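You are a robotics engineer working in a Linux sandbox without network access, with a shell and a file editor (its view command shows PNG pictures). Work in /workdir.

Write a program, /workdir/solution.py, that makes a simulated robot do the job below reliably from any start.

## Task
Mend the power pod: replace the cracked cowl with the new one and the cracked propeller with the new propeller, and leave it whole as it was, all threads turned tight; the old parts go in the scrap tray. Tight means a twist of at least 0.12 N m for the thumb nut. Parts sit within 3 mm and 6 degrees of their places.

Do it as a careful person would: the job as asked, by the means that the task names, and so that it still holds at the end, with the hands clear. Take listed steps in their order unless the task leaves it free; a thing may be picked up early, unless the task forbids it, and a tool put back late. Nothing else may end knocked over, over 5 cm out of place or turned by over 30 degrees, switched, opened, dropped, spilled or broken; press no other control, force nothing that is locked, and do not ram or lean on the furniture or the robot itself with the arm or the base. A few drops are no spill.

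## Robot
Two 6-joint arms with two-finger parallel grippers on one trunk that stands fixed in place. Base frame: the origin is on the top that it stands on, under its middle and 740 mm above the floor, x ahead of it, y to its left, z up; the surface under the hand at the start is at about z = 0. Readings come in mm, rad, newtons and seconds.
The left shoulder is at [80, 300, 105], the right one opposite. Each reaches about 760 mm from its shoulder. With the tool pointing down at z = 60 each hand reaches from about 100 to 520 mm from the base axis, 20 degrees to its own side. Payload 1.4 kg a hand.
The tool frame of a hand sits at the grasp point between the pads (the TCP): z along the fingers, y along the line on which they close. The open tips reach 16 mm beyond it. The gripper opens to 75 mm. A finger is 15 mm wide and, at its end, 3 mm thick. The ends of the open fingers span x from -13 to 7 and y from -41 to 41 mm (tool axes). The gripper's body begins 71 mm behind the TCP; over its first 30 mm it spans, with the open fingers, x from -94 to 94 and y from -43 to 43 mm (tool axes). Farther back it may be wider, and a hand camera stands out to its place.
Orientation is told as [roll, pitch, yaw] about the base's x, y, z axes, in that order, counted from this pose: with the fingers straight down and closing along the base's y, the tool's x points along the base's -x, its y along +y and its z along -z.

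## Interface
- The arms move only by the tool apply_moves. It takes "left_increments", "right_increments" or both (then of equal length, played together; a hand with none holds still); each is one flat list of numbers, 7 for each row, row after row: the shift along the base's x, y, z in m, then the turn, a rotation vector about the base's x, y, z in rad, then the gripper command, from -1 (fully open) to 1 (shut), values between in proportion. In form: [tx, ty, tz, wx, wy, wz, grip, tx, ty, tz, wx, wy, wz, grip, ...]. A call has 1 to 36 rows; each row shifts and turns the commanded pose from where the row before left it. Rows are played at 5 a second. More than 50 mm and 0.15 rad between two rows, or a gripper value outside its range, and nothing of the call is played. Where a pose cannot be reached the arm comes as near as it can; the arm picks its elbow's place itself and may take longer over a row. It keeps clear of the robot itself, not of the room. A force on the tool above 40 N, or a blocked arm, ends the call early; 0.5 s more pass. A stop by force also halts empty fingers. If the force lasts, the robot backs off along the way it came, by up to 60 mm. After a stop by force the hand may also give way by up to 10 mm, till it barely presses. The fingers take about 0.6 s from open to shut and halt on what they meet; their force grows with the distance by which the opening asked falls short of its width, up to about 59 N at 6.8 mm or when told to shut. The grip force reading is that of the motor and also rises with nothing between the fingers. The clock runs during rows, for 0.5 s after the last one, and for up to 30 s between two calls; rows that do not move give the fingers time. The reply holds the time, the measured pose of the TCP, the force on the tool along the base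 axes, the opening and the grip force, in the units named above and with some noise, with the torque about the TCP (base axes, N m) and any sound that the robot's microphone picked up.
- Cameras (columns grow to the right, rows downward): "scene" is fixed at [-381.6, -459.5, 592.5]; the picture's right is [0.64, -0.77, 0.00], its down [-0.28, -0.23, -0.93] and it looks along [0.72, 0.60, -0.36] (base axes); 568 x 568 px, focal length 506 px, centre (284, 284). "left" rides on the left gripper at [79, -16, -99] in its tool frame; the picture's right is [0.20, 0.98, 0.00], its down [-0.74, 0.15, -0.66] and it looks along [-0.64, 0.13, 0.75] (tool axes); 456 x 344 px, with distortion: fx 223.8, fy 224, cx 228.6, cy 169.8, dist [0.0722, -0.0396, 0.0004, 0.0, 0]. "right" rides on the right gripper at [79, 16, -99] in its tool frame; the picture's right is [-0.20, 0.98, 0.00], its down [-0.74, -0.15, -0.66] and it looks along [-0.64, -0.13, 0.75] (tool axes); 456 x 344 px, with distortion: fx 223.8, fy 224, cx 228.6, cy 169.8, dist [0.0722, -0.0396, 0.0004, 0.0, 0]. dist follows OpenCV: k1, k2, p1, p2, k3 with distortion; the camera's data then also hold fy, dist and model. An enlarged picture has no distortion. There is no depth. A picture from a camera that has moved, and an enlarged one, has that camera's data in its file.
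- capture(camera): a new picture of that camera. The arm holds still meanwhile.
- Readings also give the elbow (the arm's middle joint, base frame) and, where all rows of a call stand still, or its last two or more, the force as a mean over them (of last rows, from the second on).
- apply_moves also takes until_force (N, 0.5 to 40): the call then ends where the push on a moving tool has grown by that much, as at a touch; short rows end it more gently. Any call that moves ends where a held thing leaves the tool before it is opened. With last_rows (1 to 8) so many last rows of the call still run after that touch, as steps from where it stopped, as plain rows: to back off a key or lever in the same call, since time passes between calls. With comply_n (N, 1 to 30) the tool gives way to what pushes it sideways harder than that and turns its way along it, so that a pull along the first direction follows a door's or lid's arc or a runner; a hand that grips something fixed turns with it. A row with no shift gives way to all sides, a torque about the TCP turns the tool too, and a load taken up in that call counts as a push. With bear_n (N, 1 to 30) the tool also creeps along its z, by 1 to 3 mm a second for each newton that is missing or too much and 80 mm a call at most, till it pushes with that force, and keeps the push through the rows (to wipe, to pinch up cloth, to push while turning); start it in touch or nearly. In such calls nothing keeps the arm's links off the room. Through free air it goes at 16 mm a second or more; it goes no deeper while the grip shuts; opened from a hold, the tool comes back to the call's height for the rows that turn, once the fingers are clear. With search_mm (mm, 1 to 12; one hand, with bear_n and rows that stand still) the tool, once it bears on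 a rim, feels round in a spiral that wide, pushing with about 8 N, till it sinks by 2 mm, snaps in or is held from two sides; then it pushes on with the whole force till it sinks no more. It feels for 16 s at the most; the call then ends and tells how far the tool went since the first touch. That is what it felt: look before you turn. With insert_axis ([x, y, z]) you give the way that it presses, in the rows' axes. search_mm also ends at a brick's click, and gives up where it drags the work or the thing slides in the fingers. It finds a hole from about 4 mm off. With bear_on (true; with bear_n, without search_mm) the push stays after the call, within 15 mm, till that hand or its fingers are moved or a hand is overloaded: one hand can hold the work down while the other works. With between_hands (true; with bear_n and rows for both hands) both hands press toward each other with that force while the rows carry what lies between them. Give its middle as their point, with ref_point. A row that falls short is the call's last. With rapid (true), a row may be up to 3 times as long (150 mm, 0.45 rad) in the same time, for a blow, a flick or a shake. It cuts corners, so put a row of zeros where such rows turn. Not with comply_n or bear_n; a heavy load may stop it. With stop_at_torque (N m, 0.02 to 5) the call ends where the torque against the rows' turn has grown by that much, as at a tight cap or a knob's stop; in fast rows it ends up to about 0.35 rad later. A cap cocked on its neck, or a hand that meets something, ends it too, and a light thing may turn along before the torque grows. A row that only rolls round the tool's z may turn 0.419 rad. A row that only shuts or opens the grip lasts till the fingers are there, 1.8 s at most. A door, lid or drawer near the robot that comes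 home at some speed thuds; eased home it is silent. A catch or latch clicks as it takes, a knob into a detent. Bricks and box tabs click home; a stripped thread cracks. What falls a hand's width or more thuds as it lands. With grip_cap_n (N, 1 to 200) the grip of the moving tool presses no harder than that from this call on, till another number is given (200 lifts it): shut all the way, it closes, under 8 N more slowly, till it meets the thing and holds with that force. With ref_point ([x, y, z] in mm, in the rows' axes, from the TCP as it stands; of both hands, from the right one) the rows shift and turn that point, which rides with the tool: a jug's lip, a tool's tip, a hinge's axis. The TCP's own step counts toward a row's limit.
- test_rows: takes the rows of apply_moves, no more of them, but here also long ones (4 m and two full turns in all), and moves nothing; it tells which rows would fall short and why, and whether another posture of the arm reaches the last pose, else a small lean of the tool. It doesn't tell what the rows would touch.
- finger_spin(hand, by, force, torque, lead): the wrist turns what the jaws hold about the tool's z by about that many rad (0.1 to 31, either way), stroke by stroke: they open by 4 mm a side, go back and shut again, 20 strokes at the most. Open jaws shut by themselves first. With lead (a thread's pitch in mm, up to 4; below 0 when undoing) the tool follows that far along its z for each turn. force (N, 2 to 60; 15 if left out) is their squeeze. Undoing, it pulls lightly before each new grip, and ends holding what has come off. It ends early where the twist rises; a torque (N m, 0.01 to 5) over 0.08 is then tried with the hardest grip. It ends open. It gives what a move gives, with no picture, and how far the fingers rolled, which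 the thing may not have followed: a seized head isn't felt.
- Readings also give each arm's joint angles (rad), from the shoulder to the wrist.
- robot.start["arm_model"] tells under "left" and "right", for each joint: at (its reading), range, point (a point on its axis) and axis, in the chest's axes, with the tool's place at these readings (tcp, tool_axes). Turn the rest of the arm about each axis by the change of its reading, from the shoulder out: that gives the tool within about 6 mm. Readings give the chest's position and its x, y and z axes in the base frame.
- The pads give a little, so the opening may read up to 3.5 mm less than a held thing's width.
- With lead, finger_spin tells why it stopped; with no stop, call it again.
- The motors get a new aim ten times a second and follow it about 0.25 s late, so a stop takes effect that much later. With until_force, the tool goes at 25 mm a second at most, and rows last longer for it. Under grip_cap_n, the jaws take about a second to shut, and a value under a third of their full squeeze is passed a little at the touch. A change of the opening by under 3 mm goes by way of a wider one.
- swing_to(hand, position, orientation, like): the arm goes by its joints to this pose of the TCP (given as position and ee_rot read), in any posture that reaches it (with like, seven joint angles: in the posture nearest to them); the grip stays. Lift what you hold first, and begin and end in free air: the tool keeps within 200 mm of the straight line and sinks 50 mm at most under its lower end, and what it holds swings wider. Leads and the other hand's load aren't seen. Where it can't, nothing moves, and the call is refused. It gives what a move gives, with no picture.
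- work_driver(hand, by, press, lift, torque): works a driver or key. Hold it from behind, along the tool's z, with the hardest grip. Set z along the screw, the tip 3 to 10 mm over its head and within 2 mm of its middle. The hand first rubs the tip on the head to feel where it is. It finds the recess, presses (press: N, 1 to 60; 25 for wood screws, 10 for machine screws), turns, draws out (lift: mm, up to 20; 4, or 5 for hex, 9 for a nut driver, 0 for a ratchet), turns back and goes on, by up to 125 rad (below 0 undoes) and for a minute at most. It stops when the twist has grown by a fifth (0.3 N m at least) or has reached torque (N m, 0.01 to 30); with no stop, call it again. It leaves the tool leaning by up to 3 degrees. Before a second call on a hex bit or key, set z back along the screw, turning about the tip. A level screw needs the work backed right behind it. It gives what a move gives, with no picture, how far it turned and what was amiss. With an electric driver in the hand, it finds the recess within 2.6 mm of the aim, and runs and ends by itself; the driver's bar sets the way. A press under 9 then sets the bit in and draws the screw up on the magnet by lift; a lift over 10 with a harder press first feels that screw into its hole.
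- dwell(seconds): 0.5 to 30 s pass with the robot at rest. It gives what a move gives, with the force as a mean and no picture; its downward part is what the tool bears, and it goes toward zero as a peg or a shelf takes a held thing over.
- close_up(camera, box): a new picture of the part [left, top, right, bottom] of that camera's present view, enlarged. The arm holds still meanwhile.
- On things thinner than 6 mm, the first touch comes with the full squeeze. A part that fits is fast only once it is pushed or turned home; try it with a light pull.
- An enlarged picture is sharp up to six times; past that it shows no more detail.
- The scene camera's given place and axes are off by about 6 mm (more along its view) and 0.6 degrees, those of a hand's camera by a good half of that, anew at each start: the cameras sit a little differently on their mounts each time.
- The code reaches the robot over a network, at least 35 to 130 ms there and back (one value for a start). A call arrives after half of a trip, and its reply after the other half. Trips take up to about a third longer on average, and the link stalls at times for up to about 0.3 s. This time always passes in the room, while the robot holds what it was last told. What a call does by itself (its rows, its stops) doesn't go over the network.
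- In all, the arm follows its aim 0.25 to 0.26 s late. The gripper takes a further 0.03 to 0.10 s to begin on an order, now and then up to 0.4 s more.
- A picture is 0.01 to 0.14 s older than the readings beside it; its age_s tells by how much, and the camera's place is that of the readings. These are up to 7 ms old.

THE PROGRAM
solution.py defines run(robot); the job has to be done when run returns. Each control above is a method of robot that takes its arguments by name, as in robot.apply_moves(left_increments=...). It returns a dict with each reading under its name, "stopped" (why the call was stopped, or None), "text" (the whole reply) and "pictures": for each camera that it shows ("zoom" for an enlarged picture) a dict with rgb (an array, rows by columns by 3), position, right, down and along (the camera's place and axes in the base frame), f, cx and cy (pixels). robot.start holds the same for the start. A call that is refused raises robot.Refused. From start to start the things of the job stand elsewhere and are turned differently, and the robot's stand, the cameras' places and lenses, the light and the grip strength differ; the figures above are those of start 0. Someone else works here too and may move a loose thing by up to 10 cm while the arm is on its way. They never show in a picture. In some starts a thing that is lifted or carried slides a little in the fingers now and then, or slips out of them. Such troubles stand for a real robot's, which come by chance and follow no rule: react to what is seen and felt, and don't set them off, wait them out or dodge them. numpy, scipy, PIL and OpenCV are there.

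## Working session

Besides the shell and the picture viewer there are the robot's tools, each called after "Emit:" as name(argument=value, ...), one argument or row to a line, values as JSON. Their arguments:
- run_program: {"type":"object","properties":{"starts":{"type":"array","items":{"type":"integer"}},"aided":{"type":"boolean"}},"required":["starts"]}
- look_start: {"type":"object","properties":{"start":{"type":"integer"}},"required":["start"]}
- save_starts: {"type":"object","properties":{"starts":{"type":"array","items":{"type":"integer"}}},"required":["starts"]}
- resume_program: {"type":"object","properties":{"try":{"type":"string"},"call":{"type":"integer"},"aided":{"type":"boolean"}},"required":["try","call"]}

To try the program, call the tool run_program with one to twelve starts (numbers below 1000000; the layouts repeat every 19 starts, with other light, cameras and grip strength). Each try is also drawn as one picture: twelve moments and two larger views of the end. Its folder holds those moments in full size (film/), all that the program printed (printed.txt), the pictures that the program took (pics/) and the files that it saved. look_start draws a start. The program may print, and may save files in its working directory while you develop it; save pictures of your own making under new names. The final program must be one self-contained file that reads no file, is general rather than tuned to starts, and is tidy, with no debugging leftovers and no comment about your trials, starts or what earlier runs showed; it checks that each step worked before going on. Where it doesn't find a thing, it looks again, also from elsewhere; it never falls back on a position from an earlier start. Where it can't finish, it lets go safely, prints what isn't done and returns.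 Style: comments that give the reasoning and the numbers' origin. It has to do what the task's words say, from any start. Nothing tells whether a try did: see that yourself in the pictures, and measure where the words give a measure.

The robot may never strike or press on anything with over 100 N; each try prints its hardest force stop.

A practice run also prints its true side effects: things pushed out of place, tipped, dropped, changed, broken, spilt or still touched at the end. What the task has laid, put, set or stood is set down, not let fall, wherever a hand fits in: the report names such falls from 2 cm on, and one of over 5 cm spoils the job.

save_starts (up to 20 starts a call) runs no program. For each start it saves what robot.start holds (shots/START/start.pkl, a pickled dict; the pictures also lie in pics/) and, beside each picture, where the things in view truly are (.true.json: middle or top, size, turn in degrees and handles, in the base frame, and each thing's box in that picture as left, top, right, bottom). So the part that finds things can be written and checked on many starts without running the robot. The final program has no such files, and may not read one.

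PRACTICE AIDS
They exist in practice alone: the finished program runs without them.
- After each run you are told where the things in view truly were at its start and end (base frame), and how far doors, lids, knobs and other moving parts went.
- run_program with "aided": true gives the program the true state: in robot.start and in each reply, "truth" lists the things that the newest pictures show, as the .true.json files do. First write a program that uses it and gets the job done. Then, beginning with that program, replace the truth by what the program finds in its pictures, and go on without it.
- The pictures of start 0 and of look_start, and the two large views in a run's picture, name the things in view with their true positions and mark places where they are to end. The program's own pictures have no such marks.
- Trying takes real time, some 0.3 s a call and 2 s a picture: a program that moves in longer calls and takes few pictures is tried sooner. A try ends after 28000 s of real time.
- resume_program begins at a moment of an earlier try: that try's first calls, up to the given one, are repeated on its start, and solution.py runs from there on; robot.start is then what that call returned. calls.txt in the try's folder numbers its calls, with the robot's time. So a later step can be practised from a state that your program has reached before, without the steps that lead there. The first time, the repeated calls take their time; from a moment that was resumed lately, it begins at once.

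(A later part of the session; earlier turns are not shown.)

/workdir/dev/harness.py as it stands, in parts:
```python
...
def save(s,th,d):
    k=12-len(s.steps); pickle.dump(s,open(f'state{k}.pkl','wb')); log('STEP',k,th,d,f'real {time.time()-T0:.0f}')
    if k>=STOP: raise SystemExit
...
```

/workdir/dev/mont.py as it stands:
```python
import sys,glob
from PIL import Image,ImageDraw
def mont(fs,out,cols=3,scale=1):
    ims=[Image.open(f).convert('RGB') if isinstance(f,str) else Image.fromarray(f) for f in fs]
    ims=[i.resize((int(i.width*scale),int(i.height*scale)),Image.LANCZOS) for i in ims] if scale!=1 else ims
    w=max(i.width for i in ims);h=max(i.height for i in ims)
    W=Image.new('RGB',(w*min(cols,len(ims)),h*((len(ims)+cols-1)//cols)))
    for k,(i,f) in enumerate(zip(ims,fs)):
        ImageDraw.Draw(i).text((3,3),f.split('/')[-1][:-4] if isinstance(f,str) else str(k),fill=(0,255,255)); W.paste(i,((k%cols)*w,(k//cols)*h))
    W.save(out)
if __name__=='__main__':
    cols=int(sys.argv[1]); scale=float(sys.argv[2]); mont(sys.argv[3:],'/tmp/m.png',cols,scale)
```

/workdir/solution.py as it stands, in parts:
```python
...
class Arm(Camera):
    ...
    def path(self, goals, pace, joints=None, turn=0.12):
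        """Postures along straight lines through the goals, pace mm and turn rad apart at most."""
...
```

View /workdir/runs/046_start684599/film.png

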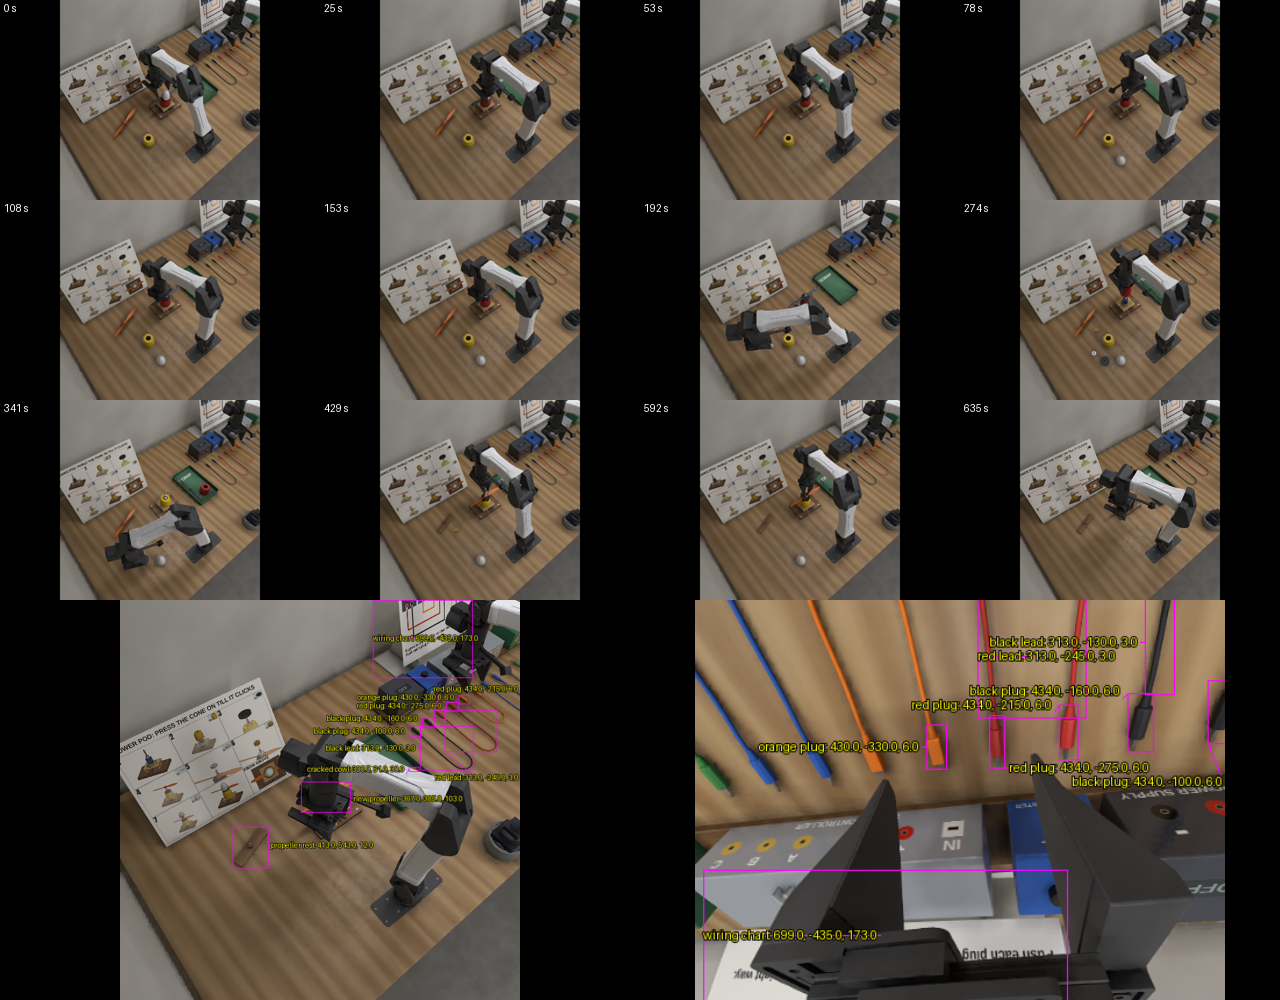

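```bash
cd /workdir; python3 -c "
from PIL import Image
im=Image.open('runs/046_start684599/film/08_341s.png'); print(im.size)
w,h=im.size
a=im.crop((int(w*.42),int(h*.25),int(w*.88),int(h*.62))).resize((920,740),Image.LANCZOS); a.save('/tmp/tray684599.png')
"; cat runs/046_start760600/printed.txt; cat runs/046_start760600/calls.txt | sed -n 150,215p | cut -c1-200
```

```text
(640, 400)
Trouble with the new cowl: the new cowl does not go home.
The pod is mended, and the cracked parts are in the scrap tray.
150 265.3 s close_up
151 267.1 s apply_moves
152 268.2 s apply_moves
153 269.9 s apply_moves
154 272.3 s apply_moves
155 272.4 s test_rows
156 275.4 s apply_moves
157 275.5 s close_up
158 275.6 s capture
159 278.1 s apply_moves
160 279.8 s apply_moves
161 281.1 s apply_moves
162 282.0 s apply_moves
163 283.6 s apply_moves
164 283.7 s close_up
165 287.8 s apply_moves
166 293.8 s apply_moves
167 293.9 s close_up
168 295.8 s apply_moves
169 296.9 s apply_moves
170 298.4 s apply_moves
171 302.8 s apply_moves
172 306.6 s apply_moves
173 306.7 s close_up
174 309.8 s apply_moves
175 309.9 s close_up
176 310.2 s capture
177 312.4 s apply_moves
178 314.1 s apply_moves
179 315.3 s apply_moves
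180 316.3 s apply_moves
181 318.3 s apply_moves
182 318.3 s close_up
183 322.0 s apply_moves
184 326.3 s apply_moves
185 326.4 s close_up
186 328.3 s apply_moves
187 329.5 s apply_moves
188 330.9 s apply_moves
189 333.3 s apply_moves
190 336.6 s apply_moves
191 336.6 s close_up
192 336.8 s close_up
193 338.3 s apply_moves
194 339.2 s apply_moves
195 343.4 s apply_moves
196 347.6 s apply_moves
197 349.0 s apply_moves
198 352.2 s apply_moves
199 355.4 s apply_moves
200 358.6 s apply_moves
201 359.4 s apply_moves
202 364.2 s apply_moves
203 364.3 s test_rows
204 367.1 s apply_moves
205 367.1 s close_up
206 367.3 s capture
207 369.5 s apply_moves
208 371.3 s apply_moves
209 372.4 s apply_moves
210 373.8 s apply_moves
211 375.8 s apply_moves
212 375.9 s close_up
213 378.7 s apply_moves
214 378.8 s capture
215 378.9 s close_up
```

View /tmp/tray684599.png

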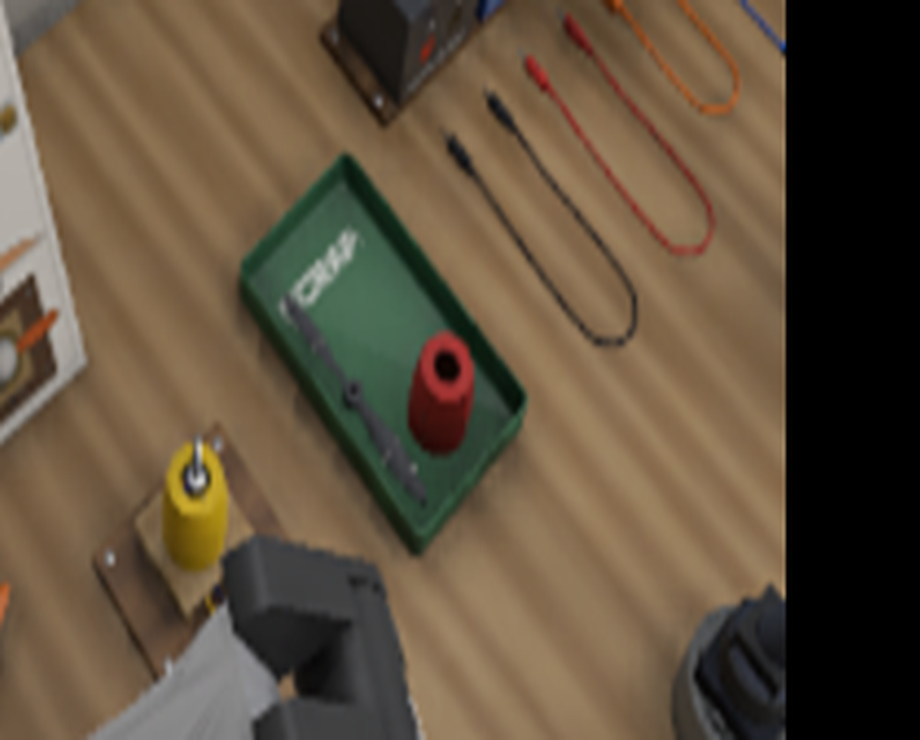

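```bash
cd /workdir; ls runs/046_start760600/pics | grep png | awk -F_ '$1>=170 && $1<=235'; cd dev; P=../runs/046_start760600/pics; python3 mont.py 4 0.6 $(ls $P/*.png | awk -F/ '{split($NF,a,"_"); if (a[1]+0>=182 && a[1]+0<=222) print}') ; grep -n "does not go home" -B32 -A12 ../solution.py | head -120
```

```text
173_zoom.png
178_zoom.png
185_zoom.png
186_left.png
193_zoom.png
196_zoom.png
203_zoom.png
205_zoom.png
206_right.png
213_zoom.png
216_zoom.png
223_zoom.png
224_zoom.png
1594-        self.release(thing, POD)
1595-
1596-    def peck(self, pose, over, went_in, depth, twist, circle):
1597-        """Press the held part at the pose in which it meets the pod, and at spots round it, till it goes in."""
1598-        arm = self.arm
1599-        outward, shift = rotation(yaw_of(arm.pose) * Z), np.zeros(3)
1600-        for offsets in self.PECKS:
1601-            self.check_hold()
1602-            self.sight_pod()
1603-            arm.move(lifted(pose, 5) @ inverse(arm.grasp), pace=5)
1604-            for count, offset in enumerate(offsets):
1605-                aim = frame(outward @ (*offset, 0)) @ pose
1606-                arm.move(frame(shift + 3.5 * Z) @ aim @ inverse(arm.grasp), pace=4)
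1607-                self.press(frame(shift) @ aim, depth, twist, circle)
1608-                off = (arm.pose @ arm.grasp - aim)[:3, 3]
1609-                if went_in(off[2]):
1610-                    return
1611-                shift -= 0.5 * off * (1, 1, 0)      # the joints' lag is half steady, half chance
1612-                # Where it has come to rest tells its height in the fingers.
1613-                if count == 0 and 1 < abs(off[2]) < 5:
1614-                    self.correct_height(-0.7 * off[2])
1615-                arm.push(lifted(pose, 5) @ inverse(arm.grasp))
1616-            arm.move(over @ inverse(arm.grasp), pace=6)
1617-        raise Trouble(f"the {arm.held} does not go on")
1618-
1619-    def press_home(self, seat):
1620-        """Press ever harder, 6 to 14 N, till the part is as near its seat as its height in the fingers is known."""
1621-        arm = self.arm
1622-        for depth, circle in ((6, 0), (8, 2), (11, 2), (14, 2)):
1623-            self.press(seat, depth, 0 if arm.held.body.period else 8 * DEG, circle)
1624-            if (arm.pose @ arm.grasp)[2, 3] - seat[2, 3] < 2.5 + self.overhang():
1625-                return
1626:        raise Trouble(f"the {arm.held} does not go home")
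1627-
1628-    def press(self, pose, depth, twist, circle):
1629-        """Aim the held part that deep past a pose, and there work it to and fro and round a little circle."""
1630-        arm = self.arm
1631-        phases = np.linspace(0, 1, 11)[1:] * np.pi if circle else []
1632-        shifts = [circle * np.sin(phase) * heading(4 * phase) - phase / 2 * Z for phase in phases]
1633-        shakes = [about(pose[:3, 3], twist * np.sin(2 * phase) * Z, shift) for phase, shift in zip(phases, shifts)]
1634-        deep = lifted(pose, -depth) @ inverse(arm.grasp)
1635-        arm.push(deep, *(shake @ deep for shake in shakes), *([lifted(deep, -4)] if circle else []))
1636-
1637-    # The thumb nut. The fingertips have only 3 mm over the washer, and the hand may have to lean to get this high.
1638-    # So the strokes turn round the shaft itself, through the calibrated model, and not round the tool's axis.
```

View /tmp/m.png

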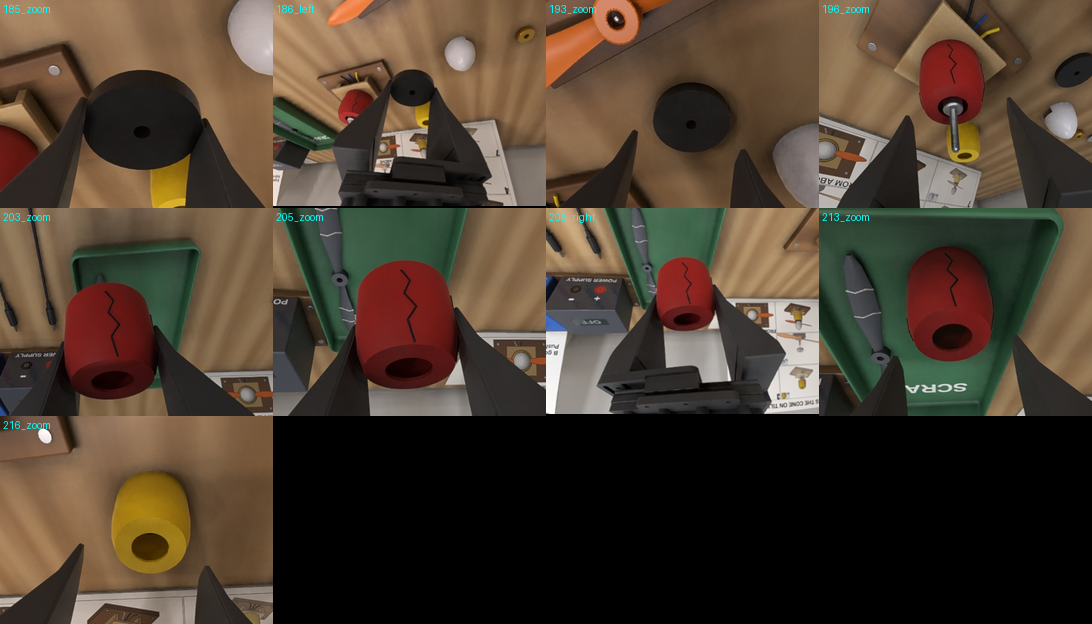

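```bash
cd /workdir/dev; P=../runs/046_start760600/pics; F=$(ls $P/*.png | awk -F/ '{split($NF,a,"_"); if (a[1]+0>=223 && a[1]+0<=285) print}'); echo $F | tr ' ' '\n' | xargs -n1 basename; python3 mont.py 4 0.7 $(echo $F | tr ' ' '\n' | head -12); sed -n 216,270p ../runs/046_start760600/calls.txt
```

```text
223_zoom.png
224_zoom.png
239_zoom.png
240_left.png
246_zoom.png
248_left.png
249_zoom.png
254_zoom.png
264_zoom.png
265_zoom.png
280_zoom.png
216 379.1 s test_rows
217 379.2 s test_rows
218 379.4 s test_rows
219 382.1 s apply_moves
220 382.2 s close_up
221 384.1 s apply_moves
222 385.4 s apply_moves
223 386.4 s apply_moves
224 387.4 s apply_moves
225 388.6 s apply_moves
226 390.1 s apply_moves
227 392.6 s apply_moves
228 396.0 s apply_moves
229 396.1 s close_up
230 396.2 s close_up
231 397.7 s apply_moves
232 398.7 s apply_moves
233 402.8 s apply_moves
234 407.0 s apply_moves
235 408.4 s apply_moves
236 411.6 s apply_moves
237 413.2 s apply_moves
238 414.1 s apply_moves
239 416.1 s apply_moves
240 416.2 s test_rows
241 416.3 s test_rows
242 416.4 s test_rows
243 420.4 s apply_moves
244 420.5 s close_up
245 422.2 s apply_moves
246 423.6 s apply_moves
247 424.8 s apply_moves
248 426.3 s apply_moves
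249 428.2 s apply_moves
250 432.1 s apply_moves
251 432.1 s close_up
252 432.3 s close_up
253 433.8 s apply_moves
254 434.8 s apply_moves
255 439.0 s apply_moves
256 440.9 s apply_moves
257 442.3 s apply_moves
258 443.5 s apply_moves
259 444.4 s apply_moves
260 446.2 s apply_moves
261 446.3 s test_rows
262 446.4 s test_rows
263 446.5 s test_rows
264 446.6 s test_rows
265 446.7 s test_rows
266 446.8 s test_rows
267 446.8 s test_rows
268 446.9 s test_rows
269 447.0 s test_rows
270 447.1 s test_rows
```

View /tmp/m.png

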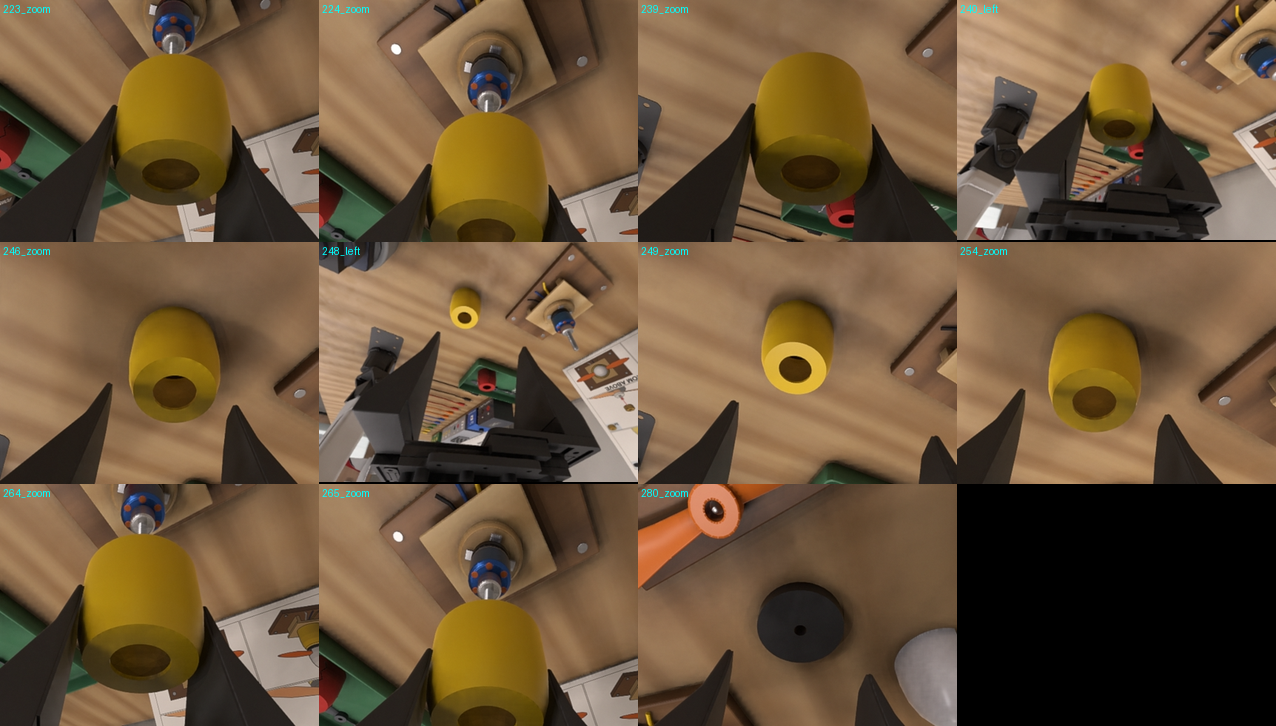

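```bash
cd /workdir; python3 - <<'E'
import glob, os, numpy as np
from PIL import Image, ImageDraw
runs=sorted(glob.glob('runs/046_start*'))
W,H=400,303
out=Image.new('RGB',(4*W,3*H))
for i,r in enumerate(runs):
    best=None
    for f in sorted(glob.glob(r+'/pics/*_zoom.png')):
        a=np.asarray(Image.open(f).convert('RGB').resize((160,120))).astype(int)
        R,G,B=a[...,0],a[...,1],a[...,2]
        green=((G>R+12)&(G>B+3)).mean(); red=((R>1.9*G)&(R>1.9*B)&(R>60)).mean()
        if green>0.2 and red>0.03: best=f
    if best:
        im=Image.open(best).convert('RGB').resize((W,H)); ImageDraw.Draw(im).text((4,4),r.split('start')[1]+' '+os.path.basename(best),fill='cyan')
        out.paste(im,((i%4)*W,(i//4)*H))
out.save('/tmp/trays.png')
E
python3 -m py_compile solution.py && echo compiles; wc -l solution.py; grep -n "^import\|^from" solution.py; grep -n -i "open(\|pickle\|truth\|imwrite\|\.save(\|np\.load" solution.py; for r in runs/046_start*; do cmp -s $r/solution.py solution.py && echo -n "same "; echo "$r: $(tr '\n' '|' < $r/printed.txt)"; done
```

```text
compiles
1818 solution.py
14:from collections import namedtuple
15:from contextlib import suppress
16:from itertools import product
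18:import cv2
19:import numpy as np
20:from scipy.ndimage import gaussian_filter1d
21:from scipy.optimize import least_squares
same runs/046_start152592: The pod is mended, and the cracked parts are in the scrap tray.|
same runs/046_start228593: The pod is mended, and the cracked parts are in the scrap tray.|
same runs/046_start304594: The pod is mended, and the cracked parts are in the scrap tray.|
same runs/046_start380595: The pod is mended, and the cracked parts are in the scrap tray.|
same runs/046_start456596: The pod is mended, and the cracked parts are in the scrap tray.|
same runs/046_start532597: The pod is mended, and the cracked parts are in the scrap tray.|
same runs/046_start590: The pod is mended, and the cracked parts are in the scrap tray.|
same runs/046_start608598: The pod is mended, and the cracked parts are in the scrap tray.|
same runs/046_start684599: The pod is mended, and the cracked parts are in the scrap tray.|
same runs/046_start760600: Trouble with the new cowl: the new cowl does not go home.|The pod is mended, and the cracked parts are in the scrap tray.|
same runs/046_start76591: The pod is mended, and the cracked parts are in the scrap tray.|
same runs/046_start836601: The pod is mended, and the cracked parts are in the scrap tray.|
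```

View /tmp/trays.png

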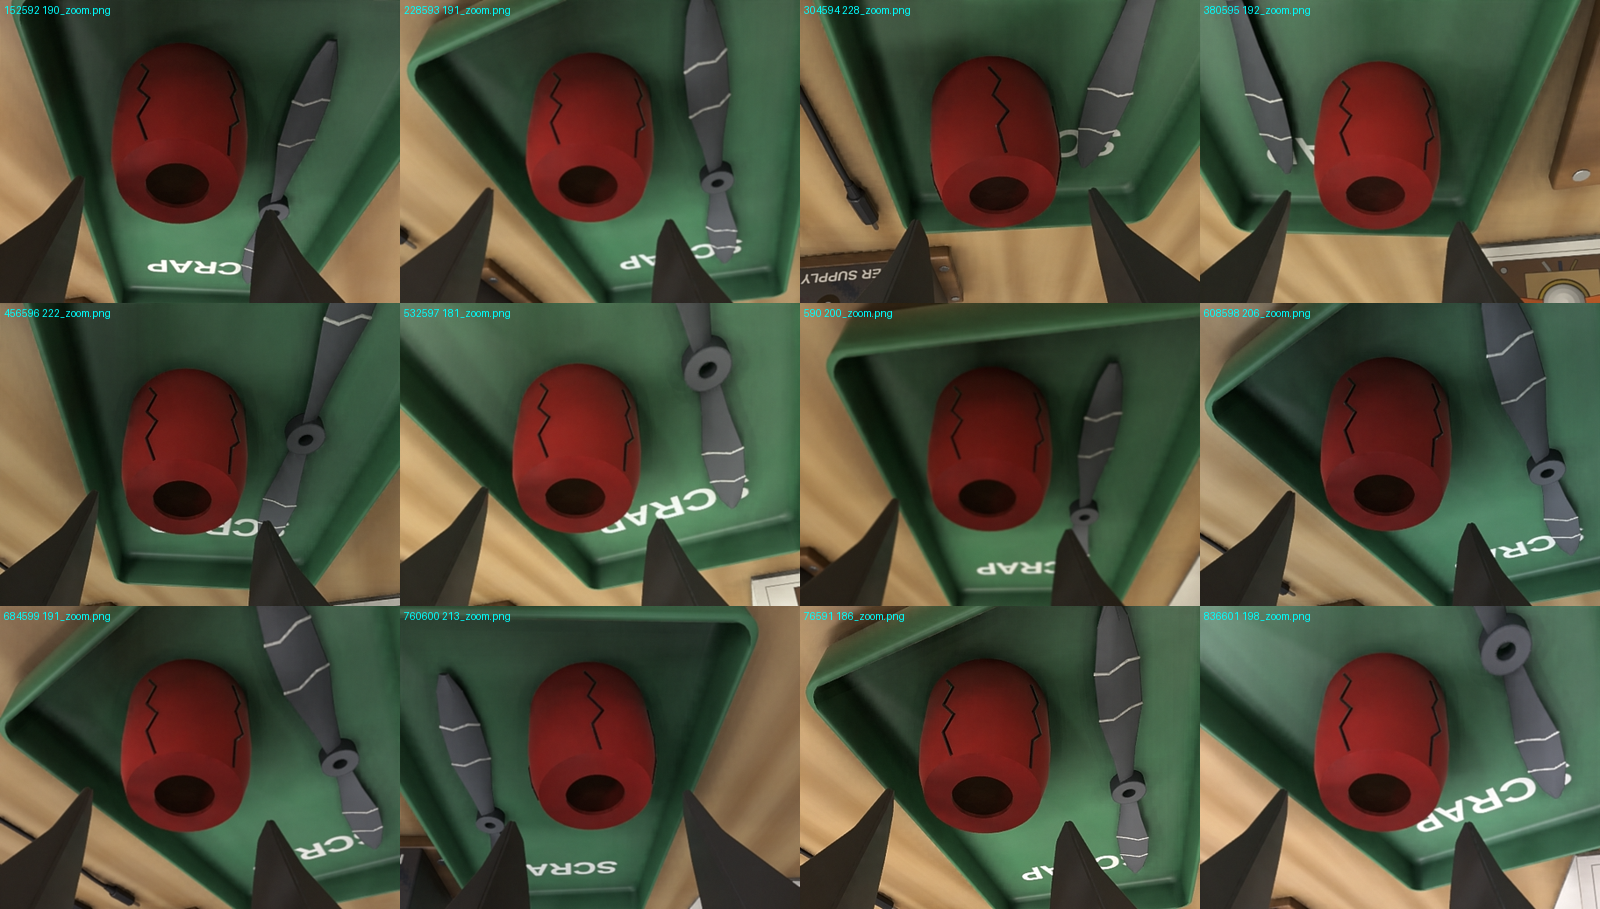

